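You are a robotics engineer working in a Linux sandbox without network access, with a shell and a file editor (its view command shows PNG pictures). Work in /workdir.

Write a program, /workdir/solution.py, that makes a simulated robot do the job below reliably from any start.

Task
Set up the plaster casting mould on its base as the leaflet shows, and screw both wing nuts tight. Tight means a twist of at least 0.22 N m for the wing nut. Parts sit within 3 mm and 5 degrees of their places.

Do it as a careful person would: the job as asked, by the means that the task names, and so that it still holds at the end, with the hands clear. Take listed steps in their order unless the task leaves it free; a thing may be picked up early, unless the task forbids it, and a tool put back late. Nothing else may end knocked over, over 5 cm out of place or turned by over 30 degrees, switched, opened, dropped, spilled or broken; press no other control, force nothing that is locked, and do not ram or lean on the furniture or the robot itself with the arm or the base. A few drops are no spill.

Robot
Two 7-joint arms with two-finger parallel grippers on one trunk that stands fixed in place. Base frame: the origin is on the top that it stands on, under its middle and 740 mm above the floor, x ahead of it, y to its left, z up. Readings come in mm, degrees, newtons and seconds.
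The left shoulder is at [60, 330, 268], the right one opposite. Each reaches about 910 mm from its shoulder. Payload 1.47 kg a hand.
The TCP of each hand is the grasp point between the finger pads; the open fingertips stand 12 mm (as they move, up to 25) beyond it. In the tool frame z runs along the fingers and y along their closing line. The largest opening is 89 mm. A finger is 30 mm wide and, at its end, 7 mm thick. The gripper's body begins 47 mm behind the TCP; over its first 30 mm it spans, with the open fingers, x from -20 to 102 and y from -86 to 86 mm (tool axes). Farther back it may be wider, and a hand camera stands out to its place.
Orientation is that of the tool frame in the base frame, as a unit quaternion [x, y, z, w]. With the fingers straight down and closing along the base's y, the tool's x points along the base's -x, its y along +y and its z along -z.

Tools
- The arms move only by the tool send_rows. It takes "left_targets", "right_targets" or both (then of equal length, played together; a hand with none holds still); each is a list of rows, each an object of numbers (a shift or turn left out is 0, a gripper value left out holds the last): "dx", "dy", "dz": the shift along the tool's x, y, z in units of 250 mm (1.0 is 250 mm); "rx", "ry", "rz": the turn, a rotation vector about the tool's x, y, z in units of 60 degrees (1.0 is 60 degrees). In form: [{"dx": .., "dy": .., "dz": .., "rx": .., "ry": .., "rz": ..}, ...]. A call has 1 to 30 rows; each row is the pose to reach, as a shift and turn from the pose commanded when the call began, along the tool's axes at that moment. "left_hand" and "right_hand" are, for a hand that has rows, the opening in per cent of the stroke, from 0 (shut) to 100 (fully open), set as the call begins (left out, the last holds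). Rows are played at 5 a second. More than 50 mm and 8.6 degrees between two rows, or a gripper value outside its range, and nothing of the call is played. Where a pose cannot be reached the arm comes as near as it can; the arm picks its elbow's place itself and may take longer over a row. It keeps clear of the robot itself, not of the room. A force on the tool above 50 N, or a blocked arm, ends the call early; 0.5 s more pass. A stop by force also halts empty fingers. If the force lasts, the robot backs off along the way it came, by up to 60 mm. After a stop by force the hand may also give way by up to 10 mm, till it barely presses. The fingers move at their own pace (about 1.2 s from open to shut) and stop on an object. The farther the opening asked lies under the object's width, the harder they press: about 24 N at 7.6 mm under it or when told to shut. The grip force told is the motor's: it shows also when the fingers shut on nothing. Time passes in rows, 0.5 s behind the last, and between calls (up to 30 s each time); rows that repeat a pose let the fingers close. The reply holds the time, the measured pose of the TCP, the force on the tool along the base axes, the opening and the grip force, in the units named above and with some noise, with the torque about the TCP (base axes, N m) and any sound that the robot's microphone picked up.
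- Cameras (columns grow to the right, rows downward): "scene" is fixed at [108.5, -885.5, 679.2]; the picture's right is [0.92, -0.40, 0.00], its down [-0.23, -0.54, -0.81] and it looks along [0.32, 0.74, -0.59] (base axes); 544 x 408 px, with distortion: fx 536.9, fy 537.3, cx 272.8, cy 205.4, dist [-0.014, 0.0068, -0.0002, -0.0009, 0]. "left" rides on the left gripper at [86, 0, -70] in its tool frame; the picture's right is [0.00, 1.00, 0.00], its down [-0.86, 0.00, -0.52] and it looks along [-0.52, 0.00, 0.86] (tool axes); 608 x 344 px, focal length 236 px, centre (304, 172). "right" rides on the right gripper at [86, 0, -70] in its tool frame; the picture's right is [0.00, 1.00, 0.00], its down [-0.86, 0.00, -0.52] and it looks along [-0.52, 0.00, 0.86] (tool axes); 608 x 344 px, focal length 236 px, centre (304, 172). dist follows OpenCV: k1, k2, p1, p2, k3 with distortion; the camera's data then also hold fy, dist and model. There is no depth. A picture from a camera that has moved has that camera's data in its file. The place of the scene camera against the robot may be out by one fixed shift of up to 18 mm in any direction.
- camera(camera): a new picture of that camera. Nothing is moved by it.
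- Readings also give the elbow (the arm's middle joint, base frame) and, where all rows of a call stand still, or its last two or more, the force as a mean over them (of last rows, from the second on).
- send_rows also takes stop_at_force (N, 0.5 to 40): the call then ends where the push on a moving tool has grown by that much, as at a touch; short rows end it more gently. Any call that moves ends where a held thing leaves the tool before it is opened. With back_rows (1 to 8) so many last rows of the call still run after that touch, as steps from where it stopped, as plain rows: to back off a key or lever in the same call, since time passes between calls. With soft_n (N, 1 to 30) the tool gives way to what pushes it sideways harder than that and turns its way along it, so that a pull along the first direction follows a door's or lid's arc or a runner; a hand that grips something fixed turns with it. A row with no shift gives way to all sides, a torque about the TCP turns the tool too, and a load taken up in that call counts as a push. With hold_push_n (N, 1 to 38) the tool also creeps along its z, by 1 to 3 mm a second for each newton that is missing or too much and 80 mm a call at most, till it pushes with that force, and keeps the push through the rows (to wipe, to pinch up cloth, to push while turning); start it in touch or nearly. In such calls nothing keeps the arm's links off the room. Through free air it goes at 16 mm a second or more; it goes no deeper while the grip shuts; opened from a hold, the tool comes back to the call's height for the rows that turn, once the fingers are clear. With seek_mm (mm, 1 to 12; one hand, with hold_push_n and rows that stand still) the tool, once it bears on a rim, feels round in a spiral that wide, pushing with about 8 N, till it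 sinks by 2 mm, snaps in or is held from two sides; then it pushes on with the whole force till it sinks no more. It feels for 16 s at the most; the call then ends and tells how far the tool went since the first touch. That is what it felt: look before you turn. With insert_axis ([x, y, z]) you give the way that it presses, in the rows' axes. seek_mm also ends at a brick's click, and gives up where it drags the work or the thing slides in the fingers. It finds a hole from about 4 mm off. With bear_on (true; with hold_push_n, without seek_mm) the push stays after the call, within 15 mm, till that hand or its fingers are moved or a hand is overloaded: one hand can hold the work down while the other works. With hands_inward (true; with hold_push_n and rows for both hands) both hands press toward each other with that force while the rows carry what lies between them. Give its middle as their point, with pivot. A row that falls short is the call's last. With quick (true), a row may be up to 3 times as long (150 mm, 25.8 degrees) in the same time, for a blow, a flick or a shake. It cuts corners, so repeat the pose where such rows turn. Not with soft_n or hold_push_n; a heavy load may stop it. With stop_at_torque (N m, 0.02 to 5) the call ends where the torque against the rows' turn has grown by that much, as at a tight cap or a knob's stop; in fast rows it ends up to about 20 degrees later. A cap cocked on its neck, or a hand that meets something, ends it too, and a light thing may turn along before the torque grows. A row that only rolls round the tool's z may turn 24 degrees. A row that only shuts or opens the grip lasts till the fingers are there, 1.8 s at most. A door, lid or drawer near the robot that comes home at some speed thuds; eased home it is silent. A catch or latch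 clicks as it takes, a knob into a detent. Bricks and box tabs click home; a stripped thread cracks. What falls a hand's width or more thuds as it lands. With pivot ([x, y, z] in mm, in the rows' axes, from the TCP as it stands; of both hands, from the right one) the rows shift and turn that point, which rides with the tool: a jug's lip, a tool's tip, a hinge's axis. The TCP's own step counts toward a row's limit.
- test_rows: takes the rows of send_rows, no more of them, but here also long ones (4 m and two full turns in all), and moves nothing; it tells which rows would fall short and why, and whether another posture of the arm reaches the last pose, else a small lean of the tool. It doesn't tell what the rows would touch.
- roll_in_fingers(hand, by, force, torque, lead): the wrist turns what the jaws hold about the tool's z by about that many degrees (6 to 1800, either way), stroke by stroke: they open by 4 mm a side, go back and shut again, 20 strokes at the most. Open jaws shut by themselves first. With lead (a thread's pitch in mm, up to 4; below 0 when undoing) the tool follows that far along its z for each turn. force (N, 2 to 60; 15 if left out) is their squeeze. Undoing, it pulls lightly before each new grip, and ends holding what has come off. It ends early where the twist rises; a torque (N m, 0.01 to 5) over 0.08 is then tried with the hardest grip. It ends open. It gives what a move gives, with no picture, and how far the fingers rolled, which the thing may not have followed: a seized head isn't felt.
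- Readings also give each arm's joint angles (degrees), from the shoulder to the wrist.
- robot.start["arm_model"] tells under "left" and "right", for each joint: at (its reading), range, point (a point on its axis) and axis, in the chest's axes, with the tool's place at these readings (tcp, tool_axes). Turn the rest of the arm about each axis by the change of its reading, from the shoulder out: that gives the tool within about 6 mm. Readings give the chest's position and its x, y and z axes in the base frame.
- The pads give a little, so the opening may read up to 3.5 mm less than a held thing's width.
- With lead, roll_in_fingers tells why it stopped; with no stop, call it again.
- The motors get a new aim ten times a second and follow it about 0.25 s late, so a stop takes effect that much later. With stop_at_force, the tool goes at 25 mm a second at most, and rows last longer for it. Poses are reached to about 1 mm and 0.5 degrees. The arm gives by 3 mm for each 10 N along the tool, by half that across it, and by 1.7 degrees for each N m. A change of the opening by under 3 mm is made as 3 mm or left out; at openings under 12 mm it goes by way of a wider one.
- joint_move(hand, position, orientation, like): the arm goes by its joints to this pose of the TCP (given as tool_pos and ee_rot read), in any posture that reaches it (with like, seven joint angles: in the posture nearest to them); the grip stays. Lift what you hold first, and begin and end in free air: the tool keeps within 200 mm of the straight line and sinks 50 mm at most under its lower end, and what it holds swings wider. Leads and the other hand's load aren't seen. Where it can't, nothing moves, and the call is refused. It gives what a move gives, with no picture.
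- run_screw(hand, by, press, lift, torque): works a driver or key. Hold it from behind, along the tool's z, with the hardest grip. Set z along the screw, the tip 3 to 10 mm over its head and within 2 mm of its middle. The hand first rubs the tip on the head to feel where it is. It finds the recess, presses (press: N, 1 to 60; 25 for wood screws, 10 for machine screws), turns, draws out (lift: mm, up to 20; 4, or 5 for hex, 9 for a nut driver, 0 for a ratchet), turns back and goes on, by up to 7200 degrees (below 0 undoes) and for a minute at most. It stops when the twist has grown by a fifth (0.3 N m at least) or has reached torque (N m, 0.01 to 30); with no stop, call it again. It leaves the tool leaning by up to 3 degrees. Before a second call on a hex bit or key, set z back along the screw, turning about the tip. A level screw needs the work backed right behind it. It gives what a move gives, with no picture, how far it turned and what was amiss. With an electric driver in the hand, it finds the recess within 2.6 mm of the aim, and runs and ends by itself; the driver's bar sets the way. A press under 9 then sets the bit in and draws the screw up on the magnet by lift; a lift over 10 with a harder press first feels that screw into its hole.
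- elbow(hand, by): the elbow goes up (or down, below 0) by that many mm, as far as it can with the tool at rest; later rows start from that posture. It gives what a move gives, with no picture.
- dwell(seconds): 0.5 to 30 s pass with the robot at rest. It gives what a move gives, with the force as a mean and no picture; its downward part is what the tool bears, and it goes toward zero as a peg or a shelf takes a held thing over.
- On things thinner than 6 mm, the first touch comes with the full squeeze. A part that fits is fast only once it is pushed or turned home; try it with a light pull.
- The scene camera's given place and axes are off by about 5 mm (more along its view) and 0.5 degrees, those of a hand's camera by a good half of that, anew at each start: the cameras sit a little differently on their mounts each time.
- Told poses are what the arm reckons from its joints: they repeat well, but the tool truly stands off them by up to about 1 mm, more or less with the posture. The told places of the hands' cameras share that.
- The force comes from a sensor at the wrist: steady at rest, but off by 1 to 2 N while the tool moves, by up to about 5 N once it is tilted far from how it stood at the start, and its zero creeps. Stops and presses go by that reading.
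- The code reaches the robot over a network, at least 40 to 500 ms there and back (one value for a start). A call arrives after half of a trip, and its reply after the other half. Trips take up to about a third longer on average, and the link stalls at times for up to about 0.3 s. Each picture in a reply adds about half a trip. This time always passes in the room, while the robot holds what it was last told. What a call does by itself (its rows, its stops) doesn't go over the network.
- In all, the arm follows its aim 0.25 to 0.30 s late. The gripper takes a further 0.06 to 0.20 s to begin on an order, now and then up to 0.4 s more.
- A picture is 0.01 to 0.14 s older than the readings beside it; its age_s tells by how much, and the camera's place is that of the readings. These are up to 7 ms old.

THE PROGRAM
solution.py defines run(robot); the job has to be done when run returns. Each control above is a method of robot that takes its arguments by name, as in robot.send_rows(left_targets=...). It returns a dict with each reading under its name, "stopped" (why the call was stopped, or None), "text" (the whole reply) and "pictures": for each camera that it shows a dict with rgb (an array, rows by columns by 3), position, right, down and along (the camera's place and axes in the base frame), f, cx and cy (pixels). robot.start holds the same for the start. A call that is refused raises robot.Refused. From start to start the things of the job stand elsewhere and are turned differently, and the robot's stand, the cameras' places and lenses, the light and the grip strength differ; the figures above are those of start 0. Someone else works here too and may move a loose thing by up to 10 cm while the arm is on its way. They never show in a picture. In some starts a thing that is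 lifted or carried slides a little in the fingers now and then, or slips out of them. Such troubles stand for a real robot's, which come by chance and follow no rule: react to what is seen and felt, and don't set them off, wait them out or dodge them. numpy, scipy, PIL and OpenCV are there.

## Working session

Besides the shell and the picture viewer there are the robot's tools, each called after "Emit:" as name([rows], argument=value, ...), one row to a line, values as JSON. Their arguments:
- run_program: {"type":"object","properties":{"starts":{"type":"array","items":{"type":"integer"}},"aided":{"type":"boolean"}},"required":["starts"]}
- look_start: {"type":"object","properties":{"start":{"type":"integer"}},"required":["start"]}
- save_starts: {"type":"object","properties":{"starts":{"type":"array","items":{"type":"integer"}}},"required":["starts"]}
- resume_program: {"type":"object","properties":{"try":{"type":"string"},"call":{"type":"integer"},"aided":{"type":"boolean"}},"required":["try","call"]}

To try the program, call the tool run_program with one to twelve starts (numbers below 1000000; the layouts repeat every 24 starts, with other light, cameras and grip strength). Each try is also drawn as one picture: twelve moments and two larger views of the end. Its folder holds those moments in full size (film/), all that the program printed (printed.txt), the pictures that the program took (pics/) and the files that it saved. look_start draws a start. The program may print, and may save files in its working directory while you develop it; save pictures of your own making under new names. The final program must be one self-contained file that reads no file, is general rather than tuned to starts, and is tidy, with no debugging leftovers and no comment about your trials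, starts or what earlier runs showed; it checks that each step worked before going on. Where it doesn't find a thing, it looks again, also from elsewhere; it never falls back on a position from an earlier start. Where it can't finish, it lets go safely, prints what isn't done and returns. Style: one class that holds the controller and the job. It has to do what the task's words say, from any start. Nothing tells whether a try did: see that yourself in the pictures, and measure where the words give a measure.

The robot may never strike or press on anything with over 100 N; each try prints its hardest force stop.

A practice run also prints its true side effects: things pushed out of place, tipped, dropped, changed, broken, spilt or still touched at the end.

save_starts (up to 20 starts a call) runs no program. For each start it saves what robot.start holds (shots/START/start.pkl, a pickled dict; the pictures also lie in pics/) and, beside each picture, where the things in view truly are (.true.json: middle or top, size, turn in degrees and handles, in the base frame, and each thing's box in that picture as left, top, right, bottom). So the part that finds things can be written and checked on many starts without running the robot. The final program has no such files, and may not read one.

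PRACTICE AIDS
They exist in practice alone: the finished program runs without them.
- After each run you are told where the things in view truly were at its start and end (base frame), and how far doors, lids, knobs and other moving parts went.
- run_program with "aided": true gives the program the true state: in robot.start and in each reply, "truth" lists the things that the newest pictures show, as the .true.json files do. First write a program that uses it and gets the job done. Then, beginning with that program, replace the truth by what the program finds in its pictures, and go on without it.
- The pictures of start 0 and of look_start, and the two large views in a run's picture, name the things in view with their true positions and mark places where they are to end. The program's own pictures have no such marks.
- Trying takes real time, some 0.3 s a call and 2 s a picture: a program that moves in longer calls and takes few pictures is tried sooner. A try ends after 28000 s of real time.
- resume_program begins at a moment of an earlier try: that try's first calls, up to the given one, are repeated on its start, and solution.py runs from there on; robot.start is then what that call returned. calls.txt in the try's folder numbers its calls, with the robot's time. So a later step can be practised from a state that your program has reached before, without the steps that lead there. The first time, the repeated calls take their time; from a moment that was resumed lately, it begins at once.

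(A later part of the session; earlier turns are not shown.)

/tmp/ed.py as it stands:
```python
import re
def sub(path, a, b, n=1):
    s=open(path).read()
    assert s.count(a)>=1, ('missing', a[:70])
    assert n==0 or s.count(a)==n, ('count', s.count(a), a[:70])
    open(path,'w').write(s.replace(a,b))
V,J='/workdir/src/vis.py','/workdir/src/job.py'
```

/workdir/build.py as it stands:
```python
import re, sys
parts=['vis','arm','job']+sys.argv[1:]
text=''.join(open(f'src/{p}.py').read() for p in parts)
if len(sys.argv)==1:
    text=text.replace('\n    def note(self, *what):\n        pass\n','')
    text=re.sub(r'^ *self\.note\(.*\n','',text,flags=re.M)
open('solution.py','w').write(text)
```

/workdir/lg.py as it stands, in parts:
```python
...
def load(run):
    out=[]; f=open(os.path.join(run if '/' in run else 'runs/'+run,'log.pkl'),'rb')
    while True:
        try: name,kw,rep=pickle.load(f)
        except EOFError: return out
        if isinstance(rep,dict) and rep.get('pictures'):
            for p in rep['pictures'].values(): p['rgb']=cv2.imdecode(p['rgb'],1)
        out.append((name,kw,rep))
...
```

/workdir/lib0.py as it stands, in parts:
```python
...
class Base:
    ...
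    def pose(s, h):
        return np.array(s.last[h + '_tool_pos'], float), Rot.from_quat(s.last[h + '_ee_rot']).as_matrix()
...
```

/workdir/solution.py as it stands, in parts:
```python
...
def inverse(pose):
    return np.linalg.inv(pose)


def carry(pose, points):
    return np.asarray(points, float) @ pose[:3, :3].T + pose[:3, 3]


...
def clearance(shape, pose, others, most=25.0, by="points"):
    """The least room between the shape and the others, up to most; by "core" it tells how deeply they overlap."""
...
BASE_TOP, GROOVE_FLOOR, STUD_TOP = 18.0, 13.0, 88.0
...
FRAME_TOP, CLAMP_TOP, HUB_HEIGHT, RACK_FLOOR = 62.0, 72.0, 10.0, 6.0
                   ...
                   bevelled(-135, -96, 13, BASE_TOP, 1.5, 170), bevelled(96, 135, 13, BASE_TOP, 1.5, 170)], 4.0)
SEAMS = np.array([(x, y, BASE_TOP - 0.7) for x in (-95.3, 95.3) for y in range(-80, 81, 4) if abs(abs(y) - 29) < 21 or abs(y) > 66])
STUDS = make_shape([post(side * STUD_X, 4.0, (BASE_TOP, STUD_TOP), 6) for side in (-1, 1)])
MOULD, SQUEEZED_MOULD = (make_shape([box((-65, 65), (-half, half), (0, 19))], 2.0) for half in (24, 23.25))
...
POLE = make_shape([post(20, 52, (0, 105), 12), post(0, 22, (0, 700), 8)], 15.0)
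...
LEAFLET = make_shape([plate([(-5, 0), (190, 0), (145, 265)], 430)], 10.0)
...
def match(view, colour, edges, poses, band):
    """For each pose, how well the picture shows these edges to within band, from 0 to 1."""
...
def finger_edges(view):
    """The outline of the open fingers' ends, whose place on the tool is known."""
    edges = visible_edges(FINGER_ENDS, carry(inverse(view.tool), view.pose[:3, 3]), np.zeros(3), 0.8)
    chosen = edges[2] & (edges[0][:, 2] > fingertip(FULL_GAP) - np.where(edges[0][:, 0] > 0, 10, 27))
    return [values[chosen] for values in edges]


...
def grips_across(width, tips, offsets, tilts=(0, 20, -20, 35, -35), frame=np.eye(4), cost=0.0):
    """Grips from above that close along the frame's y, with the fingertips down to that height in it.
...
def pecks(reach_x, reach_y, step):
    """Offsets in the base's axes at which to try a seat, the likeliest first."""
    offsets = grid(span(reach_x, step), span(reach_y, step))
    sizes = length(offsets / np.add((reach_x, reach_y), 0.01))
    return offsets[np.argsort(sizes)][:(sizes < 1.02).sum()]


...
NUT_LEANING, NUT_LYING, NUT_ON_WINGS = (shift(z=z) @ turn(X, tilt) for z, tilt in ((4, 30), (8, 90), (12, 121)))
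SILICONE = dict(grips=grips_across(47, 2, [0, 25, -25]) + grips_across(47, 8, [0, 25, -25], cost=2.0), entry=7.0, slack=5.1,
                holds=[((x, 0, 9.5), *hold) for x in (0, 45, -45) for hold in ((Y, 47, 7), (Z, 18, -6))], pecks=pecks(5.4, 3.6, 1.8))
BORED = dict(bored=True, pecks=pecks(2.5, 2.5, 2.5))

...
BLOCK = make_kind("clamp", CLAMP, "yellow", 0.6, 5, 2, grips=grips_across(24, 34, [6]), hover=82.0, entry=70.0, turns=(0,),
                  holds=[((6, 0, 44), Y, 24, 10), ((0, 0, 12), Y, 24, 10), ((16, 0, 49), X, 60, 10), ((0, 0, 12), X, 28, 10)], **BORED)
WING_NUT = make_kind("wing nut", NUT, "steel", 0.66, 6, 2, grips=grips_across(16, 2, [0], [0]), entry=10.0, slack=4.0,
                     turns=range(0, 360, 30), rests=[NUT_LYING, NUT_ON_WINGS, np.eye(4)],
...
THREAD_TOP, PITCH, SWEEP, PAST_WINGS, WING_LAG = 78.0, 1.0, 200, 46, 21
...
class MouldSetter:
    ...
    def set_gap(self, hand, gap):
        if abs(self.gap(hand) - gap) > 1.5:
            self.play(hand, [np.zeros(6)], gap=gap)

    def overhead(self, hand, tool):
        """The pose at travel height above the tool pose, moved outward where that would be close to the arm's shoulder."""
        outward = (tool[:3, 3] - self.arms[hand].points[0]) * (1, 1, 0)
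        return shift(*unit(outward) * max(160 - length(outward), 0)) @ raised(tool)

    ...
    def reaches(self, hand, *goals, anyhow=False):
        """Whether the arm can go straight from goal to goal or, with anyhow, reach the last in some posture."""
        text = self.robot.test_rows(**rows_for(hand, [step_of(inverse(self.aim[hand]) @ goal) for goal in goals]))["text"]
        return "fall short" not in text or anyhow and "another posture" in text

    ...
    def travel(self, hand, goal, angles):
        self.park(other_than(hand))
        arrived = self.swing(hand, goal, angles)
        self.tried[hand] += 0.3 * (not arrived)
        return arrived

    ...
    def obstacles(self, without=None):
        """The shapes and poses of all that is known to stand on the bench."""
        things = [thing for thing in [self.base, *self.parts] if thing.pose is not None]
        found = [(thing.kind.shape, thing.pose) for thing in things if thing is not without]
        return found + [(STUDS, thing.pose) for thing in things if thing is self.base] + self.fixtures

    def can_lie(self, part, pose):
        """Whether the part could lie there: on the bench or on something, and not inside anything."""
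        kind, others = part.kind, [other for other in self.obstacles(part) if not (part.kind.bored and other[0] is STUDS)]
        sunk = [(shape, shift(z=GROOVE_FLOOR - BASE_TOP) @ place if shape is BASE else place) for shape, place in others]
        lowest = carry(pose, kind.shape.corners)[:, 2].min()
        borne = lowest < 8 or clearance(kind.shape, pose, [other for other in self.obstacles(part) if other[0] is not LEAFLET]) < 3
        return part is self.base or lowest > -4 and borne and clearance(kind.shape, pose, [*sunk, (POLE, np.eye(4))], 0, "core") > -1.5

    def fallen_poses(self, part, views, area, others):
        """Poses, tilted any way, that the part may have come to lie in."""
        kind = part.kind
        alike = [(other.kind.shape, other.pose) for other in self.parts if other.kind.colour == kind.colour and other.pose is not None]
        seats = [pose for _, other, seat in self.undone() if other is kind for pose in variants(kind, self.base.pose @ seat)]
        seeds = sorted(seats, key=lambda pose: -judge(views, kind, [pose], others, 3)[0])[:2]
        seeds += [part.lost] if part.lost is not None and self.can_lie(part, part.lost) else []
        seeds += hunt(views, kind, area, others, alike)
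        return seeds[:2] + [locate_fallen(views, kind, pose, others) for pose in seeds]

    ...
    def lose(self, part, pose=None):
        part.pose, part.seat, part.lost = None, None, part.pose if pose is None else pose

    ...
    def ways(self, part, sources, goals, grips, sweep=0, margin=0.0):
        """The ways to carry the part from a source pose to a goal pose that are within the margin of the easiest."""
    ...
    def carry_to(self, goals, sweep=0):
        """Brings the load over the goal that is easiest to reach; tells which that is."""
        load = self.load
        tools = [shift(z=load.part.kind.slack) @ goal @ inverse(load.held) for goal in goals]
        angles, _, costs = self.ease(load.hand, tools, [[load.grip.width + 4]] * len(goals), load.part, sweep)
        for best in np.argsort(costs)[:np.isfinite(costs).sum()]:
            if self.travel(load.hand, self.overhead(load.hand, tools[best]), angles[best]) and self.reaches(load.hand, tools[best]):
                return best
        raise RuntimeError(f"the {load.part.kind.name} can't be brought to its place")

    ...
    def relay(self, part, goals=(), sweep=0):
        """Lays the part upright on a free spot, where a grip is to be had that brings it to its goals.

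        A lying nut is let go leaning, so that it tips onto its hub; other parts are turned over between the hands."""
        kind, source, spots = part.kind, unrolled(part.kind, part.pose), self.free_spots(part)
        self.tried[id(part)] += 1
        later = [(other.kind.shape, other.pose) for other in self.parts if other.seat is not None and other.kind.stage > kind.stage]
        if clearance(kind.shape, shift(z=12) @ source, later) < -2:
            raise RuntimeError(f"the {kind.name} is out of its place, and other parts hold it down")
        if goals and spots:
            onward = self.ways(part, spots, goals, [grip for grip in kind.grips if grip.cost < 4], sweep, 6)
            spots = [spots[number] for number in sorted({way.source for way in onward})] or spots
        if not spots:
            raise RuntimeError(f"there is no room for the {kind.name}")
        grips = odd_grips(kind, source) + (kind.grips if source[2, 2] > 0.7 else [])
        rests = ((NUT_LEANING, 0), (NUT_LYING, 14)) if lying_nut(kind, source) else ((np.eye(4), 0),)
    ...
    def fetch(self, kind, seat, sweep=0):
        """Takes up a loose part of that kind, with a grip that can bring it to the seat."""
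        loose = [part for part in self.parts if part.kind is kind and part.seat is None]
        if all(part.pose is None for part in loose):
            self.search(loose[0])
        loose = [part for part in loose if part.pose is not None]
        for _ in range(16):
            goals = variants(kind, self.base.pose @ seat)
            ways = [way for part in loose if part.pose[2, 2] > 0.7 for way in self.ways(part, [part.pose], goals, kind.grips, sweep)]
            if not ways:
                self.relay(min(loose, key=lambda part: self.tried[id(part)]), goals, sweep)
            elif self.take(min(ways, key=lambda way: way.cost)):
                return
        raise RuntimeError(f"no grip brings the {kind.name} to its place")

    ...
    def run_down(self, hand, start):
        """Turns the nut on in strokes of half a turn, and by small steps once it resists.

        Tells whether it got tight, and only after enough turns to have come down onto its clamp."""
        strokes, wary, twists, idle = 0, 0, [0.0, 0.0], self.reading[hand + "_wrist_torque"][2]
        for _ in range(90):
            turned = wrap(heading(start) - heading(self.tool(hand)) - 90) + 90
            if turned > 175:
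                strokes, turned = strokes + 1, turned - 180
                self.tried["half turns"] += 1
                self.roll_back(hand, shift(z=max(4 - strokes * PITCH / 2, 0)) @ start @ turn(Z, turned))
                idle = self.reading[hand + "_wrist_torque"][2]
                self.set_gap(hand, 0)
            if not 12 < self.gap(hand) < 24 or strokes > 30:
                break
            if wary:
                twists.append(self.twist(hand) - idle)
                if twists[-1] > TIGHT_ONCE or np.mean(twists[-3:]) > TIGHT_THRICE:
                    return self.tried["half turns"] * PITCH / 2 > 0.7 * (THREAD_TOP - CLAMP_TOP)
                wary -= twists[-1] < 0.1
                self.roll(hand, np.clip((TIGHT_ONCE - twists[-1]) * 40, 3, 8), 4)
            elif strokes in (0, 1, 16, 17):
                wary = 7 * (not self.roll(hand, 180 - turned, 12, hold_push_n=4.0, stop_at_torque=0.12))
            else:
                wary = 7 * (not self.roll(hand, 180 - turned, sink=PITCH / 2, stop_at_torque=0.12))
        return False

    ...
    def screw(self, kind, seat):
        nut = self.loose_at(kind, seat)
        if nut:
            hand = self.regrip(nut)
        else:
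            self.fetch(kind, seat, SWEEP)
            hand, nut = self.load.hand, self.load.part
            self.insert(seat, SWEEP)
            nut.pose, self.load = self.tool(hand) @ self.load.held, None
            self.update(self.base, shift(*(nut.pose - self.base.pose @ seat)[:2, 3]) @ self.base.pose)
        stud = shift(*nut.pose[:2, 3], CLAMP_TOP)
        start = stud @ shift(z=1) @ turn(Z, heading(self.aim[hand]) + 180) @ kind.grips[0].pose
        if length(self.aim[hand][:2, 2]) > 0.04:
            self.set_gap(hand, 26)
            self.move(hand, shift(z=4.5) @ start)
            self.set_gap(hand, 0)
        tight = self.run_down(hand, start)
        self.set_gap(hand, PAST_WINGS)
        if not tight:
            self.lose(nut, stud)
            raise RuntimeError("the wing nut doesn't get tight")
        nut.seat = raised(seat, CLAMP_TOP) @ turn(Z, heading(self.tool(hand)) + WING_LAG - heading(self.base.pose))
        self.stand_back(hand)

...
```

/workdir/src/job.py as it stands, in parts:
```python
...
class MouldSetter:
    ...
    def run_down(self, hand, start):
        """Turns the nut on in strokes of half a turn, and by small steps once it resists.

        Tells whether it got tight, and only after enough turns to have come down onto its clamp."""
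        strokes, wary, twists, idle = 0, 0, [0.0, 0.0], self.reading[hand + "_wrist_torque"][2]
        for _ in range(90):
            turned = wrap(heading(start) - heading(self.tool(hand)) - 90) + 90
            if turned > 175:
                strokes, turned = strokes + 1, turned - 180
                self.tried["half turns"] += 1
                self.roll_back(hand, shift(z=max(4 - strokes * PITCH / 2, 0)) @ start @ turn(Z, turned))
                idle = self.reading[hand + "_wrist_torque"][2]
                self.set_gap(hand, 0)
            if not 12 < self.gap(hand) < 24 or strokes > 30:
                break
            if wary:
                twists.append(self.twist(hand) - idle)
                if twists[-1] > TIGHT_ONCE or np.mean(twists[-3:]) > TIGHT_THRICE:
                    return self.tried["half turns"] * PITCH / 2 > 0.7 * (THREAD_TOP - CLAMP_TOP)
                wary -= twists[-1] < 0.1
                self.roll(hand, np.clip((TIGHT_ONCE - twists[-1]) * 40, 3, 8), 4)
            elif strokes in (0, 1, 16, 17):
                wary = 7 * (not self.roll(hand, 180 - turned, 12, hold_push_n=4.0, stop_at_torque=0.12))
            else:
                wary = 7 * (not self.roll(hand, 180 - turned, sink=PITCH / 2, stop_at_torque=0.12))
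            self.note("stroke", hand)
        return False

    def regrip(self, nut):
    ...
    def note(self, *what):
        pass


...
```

```bash
cd /workdir; sed -n 340,651p src/vis.py; cat src/arm.py
```

```text
    return np.where(in_picture(view, sides[0], 0), good, 0.3) @ weight / len(weight)


def edge_offsets(view, colour, pixels, normals, outline, top, reach):
    """How many pixels along its normal each edge truly lies, and how sure that is. With no outline they are dark seams."""
    steps = np.arange(-reach - 2.0, reach + 2.01, 0.5)
    line = pixels[:, None] + steps[:, None] * normals[:, None]
    tangent = normals[:, None, ::-1] * (0.8, -0.8)
    light, likely = (sum(sample(image, line + k * tangent) for k in (-1, 0, 1)) / 3
                     for image in (view.light, colour_map(view, colour)))
    inner, outer, both = likely[:, :-8], likely[:, 8:], np.array([light ** (1 / GAMMA), light])
    if outline is None:
        slope, fits = length(both[:, :, :-6] + both[:, :, 6:]) - 2 * length(both[:, :, 3:-3]), inner * outer
    else:
        slope, fits = length(both[:, :, 4:-2] - both[:, :, 2:-4]), colour_fit(inner, outer, outline[:, None], top[:, None])
    before, peak, after = slope[..., :-2], slope[..., 1:-1], slope[..., 2:]
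    merit = (peak[1] >= before[1]) & (peak[1] > after[1]) & (peak[0] > 2.0)
    merit = merit * fits * peak[0] / (abs(peak[0]) + 10) * np.exp(-0.7 * (steps[4:-4] / reach) ** 2)
    best = np.arange(len(pixels)), merit.argmax(1)
    curve = np.minimum((before - 2 * peak + after)[1][best], -1e-6)
    return steps[4:-4][best[1]] + np.clip(0.25 * (before - after)[1][best] / curve, -0.5, 0.5), merit[best]


def edge_equations(view, colour, edges, pose, reach):
    """Pixel errors of the edges, their weights, and how a nudge of the part or of the camera changes them."""
    points, across, outline, top, weight = edges
    if len(points) < 5:
        return np.zeros(0), np.zeros(0), np.zeros(0), np.zeros((0, 6)), np.zeros((0, 6))
    local = carry(inverse(view.pose) @ pose, points)
    plane = across @ (view.pose[:3, :3].T @ pose[:3, :3]).T
    normals = unit(plane[:, :2])
    errors, sure = edge_offsets(view, colour, project(view, carry(pose, points)), normals, outline, top, reach)
    by_point = np.c_[normals, -(normals * local[:, :2]).sum(1) / local[:, 2]] * view.focal[0] / local[:, 2:]
    in_part = by_point @ view.pose[:3, :3].T @ pose[:3, :3]
    by_part = np.c_[in_part, np.radians(np.cross(points, in_part))]
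    by_camera = -np.c_[by_point, np.radians(np.cross(local, by_point))]
    sure = sure / (1 + (errors / (0.35 * reach)) ** 2) ** 2
    return errors, weight * sure, weight * np.sqrt(sure), by_part, by_camera


def all_equations(views, kind, pose, blockers, reach):
    equations = []
    for view in views:
        equations.append(edge_equations(view, kind.colour, edges_in_view(view, kind.shape, pose, blockers), pose, reach))
        if kind.shape is BASE:
            seams = SEAMS[unblocked(view, carry(pose, SEAMS), blockers)]
            across = unit(np.cross(Y, seams - carry(inverse(pose), view.pose[:3, 3])))
            equations.append(edge_equations(view, kind.colour, (seams, across, None, None, 1.0), pose, reach))
    return map(np.concatenate, zip(*equations))


def refine(views, kind, pose, frame, spread, blockers=(), reaches=(3, 3, 2, 1.5, 1.5)):
    """Fits the pose to the pictures' edges; spread tells how far it may well shift along and turn about the frame's axes.

    Also tells how sharply the pictures then show the edges in their places, from 0 to 1."""
    relative = inverse(pose) @ frame
    axes, total = relative[:3, :3], np.zeros(6)
    freedom = np.block([[axes, np.radians(np.cross(relative[:3, 3], axes.T).T)], [0 * axes, axes]]) * spread
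    for reach in reaches:
        errors, weights, sharp, by_part, _ = all_equations(views, kind, pose, blockers, reach)
        slopes = by_part @ freedom
        step = np.linalg.solve(slopes.T @ (slopes * weights[:, None]) + np.eye(6), slopes.T @ (errors * weights) - total)
        total += step
        pose = pose @ nudge(freedom @ step)
    return pose, sharp.sum() / (len(sharp) + 10)


def finger_edges(view):
    """The outline of the open fingers' ends, whose place on the tool is known."""
    edges = visible_edges(FINGER_ENDS, carry(inverse(view.tool), view.pose[:3, 3]), np.zeros(3), 0.8)
    chosen = edges[2] & (edges[0][:, 2] > fingertip(FULL_GAP) - np.where(edges[0][:, 0] > 0, 10, 27))
    return [values[chosen] for values in edges]


def finger_equations(view, reach):
    *fit, by_part, by_camera = edge_equations(view, "bench", finger_edges(view), view.tool, reach)
    return *fit, 0 * by_part, by_camera


def rough_misfit(views):
    """The shift of a camera against its told pose that best explains where its views show the open fingers."""
    shifts = nudge(grid(span(9, 1), span(9, 1), span(18, 2), [0], [0], [0]))
    scores = [match(view, "bench", finger_edges(view), view.pose @ inverse(view.told @ shifts) @ view.tool, 0.8) for view in views]
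    return shifts[np.sum(scores, 0).argmax()]


def calibrate(views, misfit, reaches, base=None):
    """Fits how one camera truly sits against its told pose to its views of the open fingers and, if given, of the base."""
    likely = np.array([10, 10, 1, 0.01, 0.01, 10, 3, 3, 6, 0.3, 0.3, 0.3])
    total = np.r_[np.zeros(6), step_of(misfit)] / likely
    for reach in reaches:
        for view in views:
            view.pose = view.told @ nudge((total * likely)[6:])
        equations = [finger_equations(view, reach) for view in views]
        if base:
            pose = base.pose @ nudge((total * likely)[:6])
            equations.append(all_equations(views, base.kind, pose, [(STUDS, pose)], reach))
        errors, weights, _, by_part, by_camera = map(np.concatenate, zip(*equations))
        slopes = np.c_[by_part, by_camera] * likely
        total += np.linalg.solve(slopes.T @ (slopes * weights[:, None]) + np.eye(12), slopes.T @ (errors * weights) - total)
    return nudge((total * likely)[6:])


def grid(*ranges):
    return np.stack(np.meshgrid(*ranges, indexing="ij"), -1).reshape(-1, len(ranges))


def plan_map(views, colour, height, corner, size):
    """How well the views agree on the colour over a level plane, in cells of MAP_CELL from the corner on."""
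    total, count = np.zeros(size[::-1], np.float32), np.zeros(size[::-1], np.float32)
    for view in views:
        lens = np.array([[view.focal[0], 0, view.centre[0], 0], [0, view.focal[1], view.centre[1], 0], [0, 0, 1, 0]])
        cells = np.array([[MAP_CELL, 0, corner[0]], [0, MAP_CELL, corner[1]], [0, 0, height], [0, 0, 1]])
        seen, likely = (cv2.warpPerspective(image, lens @ inverse(view.pose) @ cells, tuple(size),
                                            flags=cv2.INTER_LINEAR | cv2.WARP_INVERSE_MAP)
                        for image in (view.clear, view.clear * colour_map(view, colour)))
        total, count = total + likely, count + seen
    return total / (count + 0.05)


def template_cells(radius):
    """The places in the plan of a square template's cells."""
    half = int(radius / MAP_CELL)
    return grid(*[np.arange(-half, half + 1.0) * MAP_CELL] * 2)[:, ::-1].reshape(2 * half + 1, -1, 2)


def best_fits(plan, template, yaws, area, most, apart):
    """The level poses in the area at which the template fits best; plan(corner, size) gives the map."""
    half = len(template) // 2
    size = (np.subtract(area[1], area[0]) / MAP_CELL).astype(int) + 2 * half + 1
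    likely = plan(np.array(area[0]) - half * MAP_CELL, size)
    score, best_yaw = np.full(size[::-1] - 2 * half, -1.0), np.zeros(size[::-1] - 2 * half)
    for yaw in yaws:
        turned = cv2.warpAffine(np.float32(template), cv2.getRotationMatrix2D((half, half), -yaw, 1), template.shape)
        fit = cv2.matchTemplate(likely, turned, cv2.TM_CCORR)
        best_yaw[fit > score], score = yaw, np.maximum(fit, score)
    poses = []
    while len(poses) < most and score.max() > 0.15:
        row, column = np.unravel_index(score.argmax(), score.shape)
        poses.append(shift(*np.add(area[0], (column * MAP_CELL, row * MAP_CELL))) @ turn(Z, best_yaw[row, column]))
        cv2.circle(score, (int(column), int(row)), int(apart / MAP_CELL), -1.0, -1)
    return poses


def propose(views, kind, rest, area, most):
    """The likeliest poses of a part that lies in the area as rest does, anywhere and turned any way."""
    rest = shift(*-carry(rest, kind.shape.middle)[:2]) @ rest
    corners = carry(rest, kind.shape.corners)
    cells = template_cells(length(corners[:, :2]).max() + 12)
    heights = np.linspace(corners[:, 2].min() + 1, corners[:, 2].max() - 1.7, 5)
    cuts = [depth_in(kind.shape, carry(inverse(rest), np.insert(cells.reshape(-1, 2), 2, height, 1))) for height in heights]
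    best = np.argmax([(cut > -0.3).sum() * (100 + height) for cut, height in zip(cuts, heights)])
    cut = cuts[best].reshape(len(cells), -1)
    inside, around = cut > -0.3, (cut < -1.5) & (cut > -9)
    symmetric = depth_in(kind.shape, carry(inverse(rest) @ turn(Z, 180), corners)).min() > -1
    yaws = np.linspace(0, 360, 2 * int(np.clip(0.65 * len(cells), 15, 60)), endpoint=False)
    places = best_fits(partial(plan_map, views, kind.top_colour, heights[best]), inside / inside.sum() - around / around.sum(),
                       yaws[:len(yaws) // 2] if symmetric else yaws, area, most, 20)
    return [place @ turn(Z, flip) @ rest for place in places for flip in ((0,) if symmetric else (0, 180))]


def find_leaflets(views):
    """The leaflets lean back from a straight foot, white against the bench, at the far side of the work."""
    def plan(corner, size):
        return plan_map(views, "white", 0, corner, size) - plan_map(views, "bench", 0, corner, size)
    x, y = template_cells(214).transpose(2, 0, 1)
    strip = (abs(x) < 13) & (abs(y) < 210)
    return best_fits(plan, strip * (np.sign(x) + 0.5) / strip.sum() / 2, range(-20, 21, 2), ((380, -560), (680, 640)), 2, 400)


def judge(views, kind, poses, blockers=(), pixels=1.5):
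    """How well the views bear out that the part is there, from 0 to 1, for poses that lie near the first."""
    scores, weights = [np.zeros(len(poses))], [2.0]
    for view in views:
        edges = edges_in_view(view, kind.shape, poses[0], blockers)
        if len(edges[0]) >= 10:
            band = pixels * length(carry(poses[0], edges[0]) - view.pose[:3, 3]).mean() / view.focal[0]
            scores.append(match(view, kind.colour, edges, np.asarray(poses), band))
            weights.append(min(len(edges[0]), 60) / band)
    return np.average(scores, 0, weights)


def locate(views, kind, pose, frame, ranges, spread, blockers=(), starts=3):
    """The sharpest fit, begun from the likeliest of the nudges that the six ranges span in the frame's axes."""
    steps = grid(*ranges)
    poses = frame @ nudge(steps) @ inverse(frame) @ pose
    scale = np.repeat([1, min(kind.shape.radius / 60, 1)], 3)
    steps = steps * scale
    scores, fits = judge(views, kind, [pose, *poses], blockers)[1:] - 0.002 * length(steps), []
    while len(fits) < starts and scores.max() > -1:
        best = scores.argmax()
        fit, sharp = refine(views, kind, poses[best], frame, spread, blockers)
        change = step_of(inverse(frame) @ fit @ inverse(pose) @ frame) * scale
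        fits.append((fit, sharp - 0.004 * length(change)))
        scores[length(steps - steps[best]) < 3] = -1
    return max(fits, key=lambda fit: fit[1])


def known_depth(view, things):
    """For every second pixel, how far ahead the nearest of the things lies."""
    rows, columns = view.clear[::2, ::2].shape
    rays = np.c_[(2 * grid(range(rows), range(columns))[:, ::-1] - view.centre) / view.focal, np.ones(rows * columns)]
    depth = np.full(len(rays), 1e4, np.float32)
    for shape, pose in things:
        eye, targets = carry(inverse(pose), view.pose[:3, 3]), carry(inverse(pose) @ view.pose, rays)
        near = length(np.cross(unit(targets - eye), shape.middle - eye)) < shape.radius
        depth[near] = np.minimum(depth[near], cast(shape, eye, targets[near])[0])
    return depth.reshape(rows, columns)


def hunt(views, kind, area, others, alike, most=5):
    """The poses, tilted any way, in which the part best covers its colour; alike are things of that colour."""
    layers = []
    for view in views:
        explained = cv2.resize(np.float32(known_depth(view, alike) < 1e4), view.clear.shape[::-1])
        likely = colour_map(view, kind.colour)
        inner = np.clip(2 * cv2.GaussianBlur(likely, (0, 0), 2.5) - 1, 0, 1)
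        likely = cv2.dilate(likely, np.ones((3, 3))) * (1 - 0.3 * inner) * (1 - 0.45 * cv2.dilate(explained, np.ones((5, 5))))
        layers.append((view, cv2.GaussianBlur(likely, (0, 0), 0.7), known_depth(view, [*others, *view.blockers])))

    def cover(points):
        total, count = 0.0, 0.0
        for view, likely, depth in layers:
            pixels = project(view, points)
            seen = in_picture(view, pixels) & ((points - view.pose[:3, 3]) @ view.pose[:3, 2] < sample(depth, pixels / 2) + 1.5)
            total, count = total + seen * sample(likely, pixels), count + seen
        return ((total + 0.2) / (count + 1) * np.clip(1.5 + points[..., 2] / 4, 0, 1)).mean(1)

    random, shape = np.random.default_rng(0), kind.shape
    outline = (shape.points - shape.middle)[random.permutation(len(shape.points))[:60]]
    places = random.uniform((*area[0], 0), (*area[1], 95), (30000, 10, 3))
    scores = np.concatenate([cover(block[:, None]) for block in places.transpose(1, 0, 2)])
    places = places.transpose(1, 0, 2).reshape(-1, 3)[np.argsort(-scores)[:3000]]
    turns, scores = Rotation.random(len(places), random), np.zeros(len(places))
    for step in np.geomspace(shape.radius / 3, 0.5, 70):
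        size = step * random.uniform(0, 1, (len(places), 1))
        new_places = places + size * random.normal(size=places.shape)
        new_turns = turns * Rotation.from_rotvec(size * random.normal(size=places.shape) / outline.std(0) / 3)
        new_scores = cover(outline @ new_turns.as_matrix().transpose(0, 2, 1) + new_places[:, None])
        both = np.r_[scores, new_scores]
        kept = np.arange(len(scores)) + len(scores) * (new_scores > scores)
        kept = kept[np.argsort(-both[kept])[:int(0.96 * len(kept)) + 10]]
        places, turns, scores = np.r_[places, new_places][kept], Rotation.concatenate([turns, new_turns])[kept], both[kept]
    poses = []
    for place, rotation in zip(places, turns):
        pose = nudge(np.r_[place, rotation.as_rotvec(degrees=True)]) @ shift(*-shape.middle)
        points = carry(pose, shape.core)
        if len(poses) < most and all((depth_in(shape, carry(inverse(other), points)) > 0).mean() < 0.75 for other in poses):
            poses.append(pose)
    return poses


def locate_fallen(views, kind, pose, blockers):
    """The pose that fits the views best, near the given one or near one of its half turns."""
    random, middle = np.random.default_rng(0), shift(*kind.shape.middle)
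    spread = kind.shape.points.var(0)
    scale = np.r_[1, 1, 1, np.degrees(1 / np.sqrt(spread.sum() - spread))]
    for pixels in np.geomspace(min(kind.shape.radius / 7, 6), 1.5, 6):
        for _ in range(2):
            steps = random.normal(size=(150, 6)) * scale * pixels * 0.7
            scores = judge(views, kind, [pose, *pose @ middle @ nudge(steps) @ inverse(middle)], blockers, pixels)[1:]
            pose = pose @ middle @ nudge(steps[np.argsort(-scores)[:12]].mean(0)) @ inverse(middle)
        turned = [pose @ middle @ turn(axis, 180) @ inverse(middle) for axis in (0 * X, X, Y, Z)]
        pose = max(turned, key=lambda pose: judge(views, kind, [pose], blockers, pixels)[0] + 0.004 * pose[2, 2])
    return refine(views, kind, pose, pose @ middle, (5, 5, 5, 10, 10, 10), blockers)[0]


def span(most, step):
    return np.arange(-most, most + step / 2, step)


def level_frame(kind, pose):
    return shift(*carry(pose, kind.shape.middle)) @ turn(Z, heading(pose))


def lying_nut(kind, pose):
    return kind.shape is NUT and pose[2, 2] < 0.6 and abs(pose[2, 0]) < 0.5


def unrolled(kind, pose):
    """A lying nut may have rolled onto one wing; this is its pose with the wings level and its y upward."""
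    return pose @ turn(Z, -np.degrees(np.arctan2(pose[2, 0], pose[2, 1]))) if lying_nut(kind, pose) else pose


def leeway(kind, pose):
    """How far a resting part may well be from where it is thought to be, along and about its level axes."""
    return 10, 10, 0.1, 0.05, 10 if lying_nut(kind, pose) else 0.05, 10


def locate_resting(views, kind, pose, blockers):
    """The pose near the given one that fits the views best, for a part that rests on something level."""
    ranges = span(12, 1), span(3, 1), [0], [0], [0], span(3, 1) * 60 / kind.shape.radius
    if lying_nut(kind, pose):
        ranges = span(4, 1), span(4, 1), [0], [0], span(20, 10), span(12, 4)
    return locate(views, kind, unrolled(kind, pose), level_frame(kind, pose), ranges, leeway(kind, pose), blockers)[0]


def locate_roughly(views, kind, pose, blockers):
    """Like locate_resting, for a part that may have been pushed or turned some way."""
    poses = pose @ nudge(grid(span(12, 3), span(24, 3), [0], [0], [0], span(12, 1.5)))
    return poses[judge(views, kind, [pose, *poses], blockers, 3)[1:].argmax()]


def locate_held(view, kind, pose, width):
    """The pose of a part between the fingers; it is taken to have slid down only where the picture clearly says so."""
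    kind = Record(colour=kind.colour, shape=SQUEEZED_MOULD if kind.shape is MOULD else kind.shape)
    pads = view.tool @ shift(z=fingertip(width) - 8)
    pose, sharp = locate([view], kind, pose, pads, (span(2, 0.5), span(1.5, 0.3), [0], [0], [0], span(1, 0.5)),
                         (2, 1, 0.3, 0.05, 0.2, 0.5), starts=1)
    slid, sharper = locate([view], kind, pose, pads, (span(12, 0.8), [0], np.arange(-2, 13, 2), [0], span(18, 2), [0]),
                           (10, 1, 10, 0.05, 10, 0.5), starts=5)
    return slid if sharper > sharp + 0.11 and carry(slid, kind.shape.middle)[2] < carry(pose, kind.shape.middle)[2] + 0.3 else pose


# ---------------------------------------------------------------- the arms

HANDS = ("left", "right")
DOWN = turn(Y, 180)
POSTURE_SEEDS = ((0, 0, 70), (40, 0, 70), (-40, 0, 70), (0, 100, 40), (0, -100, 40))


def make_arm(start, hand):
    model = start["arm_model"][hand]
    chest, tool = shift(*start["chest position"]), shift(*model["tcp"])
    chest[:3, :3], tool[:3, :3] = np.transpose(start["chest axes"]), np.transpose(model["tool_axes"])
    return Record(points=carry(chest, model["point"]), axes=unit(np.array(model["axis"]) @ chest[:3, :3].T),
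                  at=np.array(model["at"]), limits=np.array(model["range"]), tool=chest @ tool)


def chain(arm, angles):
    """For each row of joint angles: a point on each joint's axis, the axes, and the tool's pose."""
    pose, points, axes = np.tile(np.eye(4), (len(angles), 1, 1)), [], []
    for point, axis, change in zip(arm.points, arm.axes, (angles - arm.at).T):
        points.append(pose[:, :3, :3] @ point + pose[:, :3, 3])
        axes.append(pose[:, :3, :3] @ axis)
        pose[:, :3, :3] = pose[:, :3, :3] @ Rotation.from_rotvec(np.outer(np.radians(change), axis)).as_matrix()
        pose[:, :3, 3] = points[-1] - pose[:, :3, :3] @ point
    return np.stack(points, 1), np.stack(axes, 1), pose @ arm.tool


def solve_joints(arm, tools, angles):
    """Joint angles for the tool poses, with the third joint kept as it is, and how strained each posture is."""
    for _ in range(22):
        points, axes, reached = chain(arm, angles)
        twist = Rotation.from_matrix(tools[:, :3, :3] @ reached[:, :3, :3].transpose(0, 2, 1)).as_rotvec()
        miss = np.c_[(tools - reached)[:, :3, 3] / 300, twist]
        slopes = np.concatenate([np.cross(axes, reached[:, None, :3, 3] - points) / 300, axes], 2)
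        slopes[:, 2] = 0
        step = (slopes @ np.linalg.solve(slopes.transpose(0, 2, 1) @ slopes + 0.002 * np.eye(6), miss[..., None]))[..., 0]
        angles = angles + np.degrees(step) * 0.5 / np.maximum(abs(step).max(1, keepdims=True), 0.5)
    angles = wrap(angles + [0, 0, 0, -90, 0, 0, 0]) + [0, 0, 0, 90, 0, 0, 0]
    spare = np.c_[arm.limits[:, 1] - angles, angles - arm.limits[:, 0], (angles[:, 3] - 44) / 2, abs(angles[:, 5]) - 8]
    spare[:, 3] += 5 - abs(angles[:, 2]) / 10  # the arm folds this much further by swinging its elbow aside
    strain = (np.clip(1 - spare / 14, 0, None) ** 2).sum(1) * 5 + abs(angles[:, 2]) / 20 + abs(angles[:, 4]) / 200
    strain += angles[:, 5] < 0
    return angles, np.where((length(miss) < 0.01) & (spare.min(1) > 0.5), strain, np.inf)


def postures(arm, *stages):
    """The easiest posture for each list of tool poses, of which each stage is reached from the one before."""
    stages = [np.repeat(tools, len(POSTURE_SEEDS), 0) for tools in stages]
    wrists = stages[0][:, :3, 3] - 220 * stages[0][:, :3, 2] - arm.points[0]
    angles = np.tile([0.0, 0, 0, 110, 0, 0, 0], (len(wrists), 1))
    angles[:, [2, 4, 5]] = np.tile(POSTURE_SEEDS, (len(wrists) // len(POSTURE_SEEDS), 1))
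    angles[:, 0] = np.degrees(np.arctan2(wrists[:, 1], wrists[:, 0])) * np.sign(arm.axes[0, 2]) - 0.7 * angles[:, 2]
    _, axes, reached = chain(arm, angles)
    sine = (np.cross(reached[:, :3, 1], stages[0][:, :3, 1]) * axes[:, 6]).sum(1)
    angles[:, 6] = np.degrees(np.arctan2(sine, (reached[:, :3, 1] * stages[0][:, :3, 1]).sum(1)))
    total = 0.0
    for number, tools in enumerate(stages):
        solved, strain = solve_joints(arm, tools, angles)
        total = total + strain + np.where((number > 0) & (abs(solved - angles).max(1) > 60), np.inf, 0)
        angles = solved
    best = total.reshape(-1, len(POSTURE_SEEDS)).argmin(1) + np.arange(0, len(total), len(POSTURE_SEEDS))
    return angles[best], total[best]
```

```bash
cd /workdir; awk 'length>130{print FILENAME": "FNR": "length}' src/vis.py src/arm.py src/job.py; awk 'length>120' src/vis.py src/arm.py src/job.py | wc -l
```

```text
src/vis.py: 169: 132
src/vis.py: 422: 131
src/vis.py: 651: 131
src/job.py: 54: 133
src/job.py: 65: 135
src/job.py: 287: 131
src/job.py: 288: 135
src/job.py: 293: 135
src/job.py: 569: 132
src/job.py: 642: 132
src/job.py: 680: 133
61
```

View /workdir/start0/pics/000_scene.png

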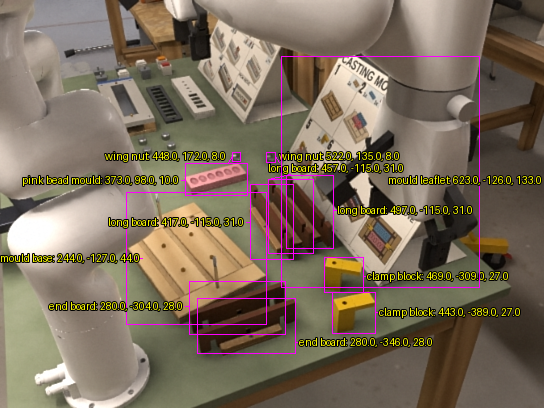

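```bash
cd /workdir; cp -r src src_ctx12; cat > /tmp/e1.py <<'EOF'
exec(open('/tmp/ed.py').read())
sub(V, '''SEAMS = np.array([(x, y, BASE_TOP - 0.7) for x in (-95.3, 95.3) for y in range(-80, 81, 4) if abs(abs(y) - 29) < 21 or abs(y) > 66])''',
'''SEAMS = np.array([(x, y, BASE_TOP - 0.7) for x in (-95.3, 95.3) for y in range(-80, 81, 4)
                  if abs(abs(y) - 29) < 21 or abs(y) > 66])''')
sub(V, '''    scores = [match(view, "bench", finger_edges(view), view.pose @ inverse(view.told @ shifts) @ view.tool, 0.8) for view in views]''',
'''    scores = [match(view, "bench", finger_edges(view), view.pose @ inverse(view.told @ shifts) @ view.tool, 0.8)
              for view in views]''')
sub(V, '''    return slid if sharper > sharp + 0.11 and carry(slid, kind.shape.middle)[2] < carry(pose, kind.shape.middle)[2] + 0.3 else pose''',
'''    risen = carry(slid, kind.shape.middle)[2] - carry(pose, kind.shape.middle)[2]
    return slid if sharper > sharp + 0.11 and risen < 0.3 else pose''')
sub(J, '''SILICONE = dict(grips=grips_across(47, 2, [0, 25, -25]) + grips_across(47, 8, [0, 25, -25], cost=2.0), entry=7.0, slack=5.1,
                holds=[((x, 0, 9.5), *hold) for x in (0, 45, -45) for hold in ((Y, 47, 7), (Z, 18, -6))], pecks=pecks(5.4, 3.6, 1.8))''',
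'''SILICONE = dict(grips=grips_across(47, 2, [0, 25, -25]) + grips_across(47, 8, [0, 25, -25], cost=2.0),
                holds=[((x, 0, 9.5), *hold) for x in (0, 45, -45) for hold in ((Y, 47, 7), (Z, 18, -6))],
                entry=7.0, slack=5.1, pecks=pecks(5.4, 3.6, 1.8))''')
sub(J, '''                  holds=[((6, 0, 44), Y, 24, 10), ((0, 0, 12), Y, 24, 10), ((16, 0, 49), X, 60, 10), ((0, 0, 12), X, 28, 10)], **BORED)''',
'''                  holds=[((6, 0, 44), Y, 24, 10), ((0, 0, 12), Y, 24, 10), ((16, 0, 49), X, 60, 10), ((0, 0, 12), X, 28, 10)],
                  **BORED)''')
sub(J, '''        lowest = carry(pose, kind.shape.corners)[:, 2].min()
        borne = lowest < 8 or clearance(kind.shape, pose, [other for other in self.obstacles(part) if other[0] is not LEAFLET]) < 3
        return part is self.base or lowest > -4 and borne and clearance(kind.shape, pose, [*sunk, (POLE, np.eye(4))], 0, "core") > -1.5''',
'''        bearers = [other for other in self.obstacles(part) if other[0] is not LEAFLET]
        lowest = carry(pose, kind.shape.corners)[:, 2].min()
        borne = lowest > -4 and (lowest < 8 or clearance(kind.shape, pose, bearers) < 3)
        return part is self.base or borne and clearance(kind.shape, pose, [*sunk, (POLE, np.eye(4))], 0, "core") > -1.5''')
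sub(J, '''        alike = [(other.kind.shape, other.pose) for other in self.parts if other.kind.colour == kind.colour and other.pose is not None]''',
'''        alike = [(other.kind.shape, other.pose) for other in self.parts
                 if other.kind.colour == kind.colour and other.pose is not None]''')
sub(J, '''            if self.travel(load.hand, self.overhead(load.hand, tools[best]), angles[best]) and self.reaches(load.hand, tools[best]):''',
'''            tool = tools[best]
            if self.travel(load.hand, self.overhead(load.hand, tool), angles[best]) and self.reaches(load.hand, tool):''')
sub(J, '''        later = [(other.kind.shape, other.pose) for other in self.parts if other.seat is not None and other.kind.stage > kind.stage]''',
'''        later = [(other.kind.shape, other.pose) for other in self.parts
                 if other.seat is not None and other.kind.stage > kind.stage]''')
sub(J, '''            ways = [way for part in loose if part.pose[2, 2] > 0.7 for way in self.ways(part, [part.pose], goals, kind.grips, sweep)]''',
'''            ways = [way for part in loose if part.pose[2, 2] > 0.7
                    for way in self.ways(part, [part.pose], goals, kind.grips, sweep)]''')
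sub(J, '''        Tells whether it got tight, and only after enough turns to have come down onto its clamp."""''',
'''        Gives its last twist if it got tight after enough turns to have come down onto its clamp, and else None."""''')
sub(J, '''                    return self.tried["half turns"] * PITCH / 2 > 0.7 * (THREAD_TOP - CLAMP_TOP)
''', '''                    return twists[-1] if self.tried["half turns"] * PITCH / 2 > 0.7 * (THREAD_TOP - CLAMP_TOP) else None
''')
sub(J, '''            self.note("stroke", hand)
        return False
''', '''            self.note("stroke", hand)
        return None
''')
sub(J, '''        tight = self.run_down(hand, start)
        self.set_gap(hand, PAST_WINGS)
        if not tight:
            self.lose(nut, stud)
            raise RuntimeError("the wing nut doesn't get tight")
''', '''        twist = self.run_down(hand, start)
        self.set_gap(hand, PAST_WINGS)
        if twist is None:
            self.lose(nut, stud)
            raise RuntimeError("the wing nut doesn't get tight")
        print(f"A wing nut is tight, at {twist:.2f} N m.")
''')
EOF
python /tmp/e1.py && python build.py && python -m pyflakes solution.py; python -c "import solution"; awk 'length>130' solution.py | wc -l; grep -n "note\|truth\|open(" solution.py; tail -20 solution.py; md5sum solution.py
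```

```text
0
            with suppress(RuntimeError):
                if self.load:
                    self.put_back()
        for hand in HANDS:
            self.park(hand)

    def do_job(self):
        for _ in range(MOST_SETBACKS):
            try:
                self.work_on()
                break
            except (RuntimeError, ValueError, self.robot.Refused) as setback:
                print("Setback:", setback)
        self.leave()
        missing = [kind.name for _, kind, _ in self.undone()] if self.steps else ["all parts"]
        print("Not set or not tight: " + ", ".join(missing) if missing else "The mould is set up and both wing nuts are tight.")


def run(robot):
    MouldSetter(robot).do_job()
800363d145e07b022ff4e688a7cba86d  solution.py
python3.13: No module named pyflakes
```

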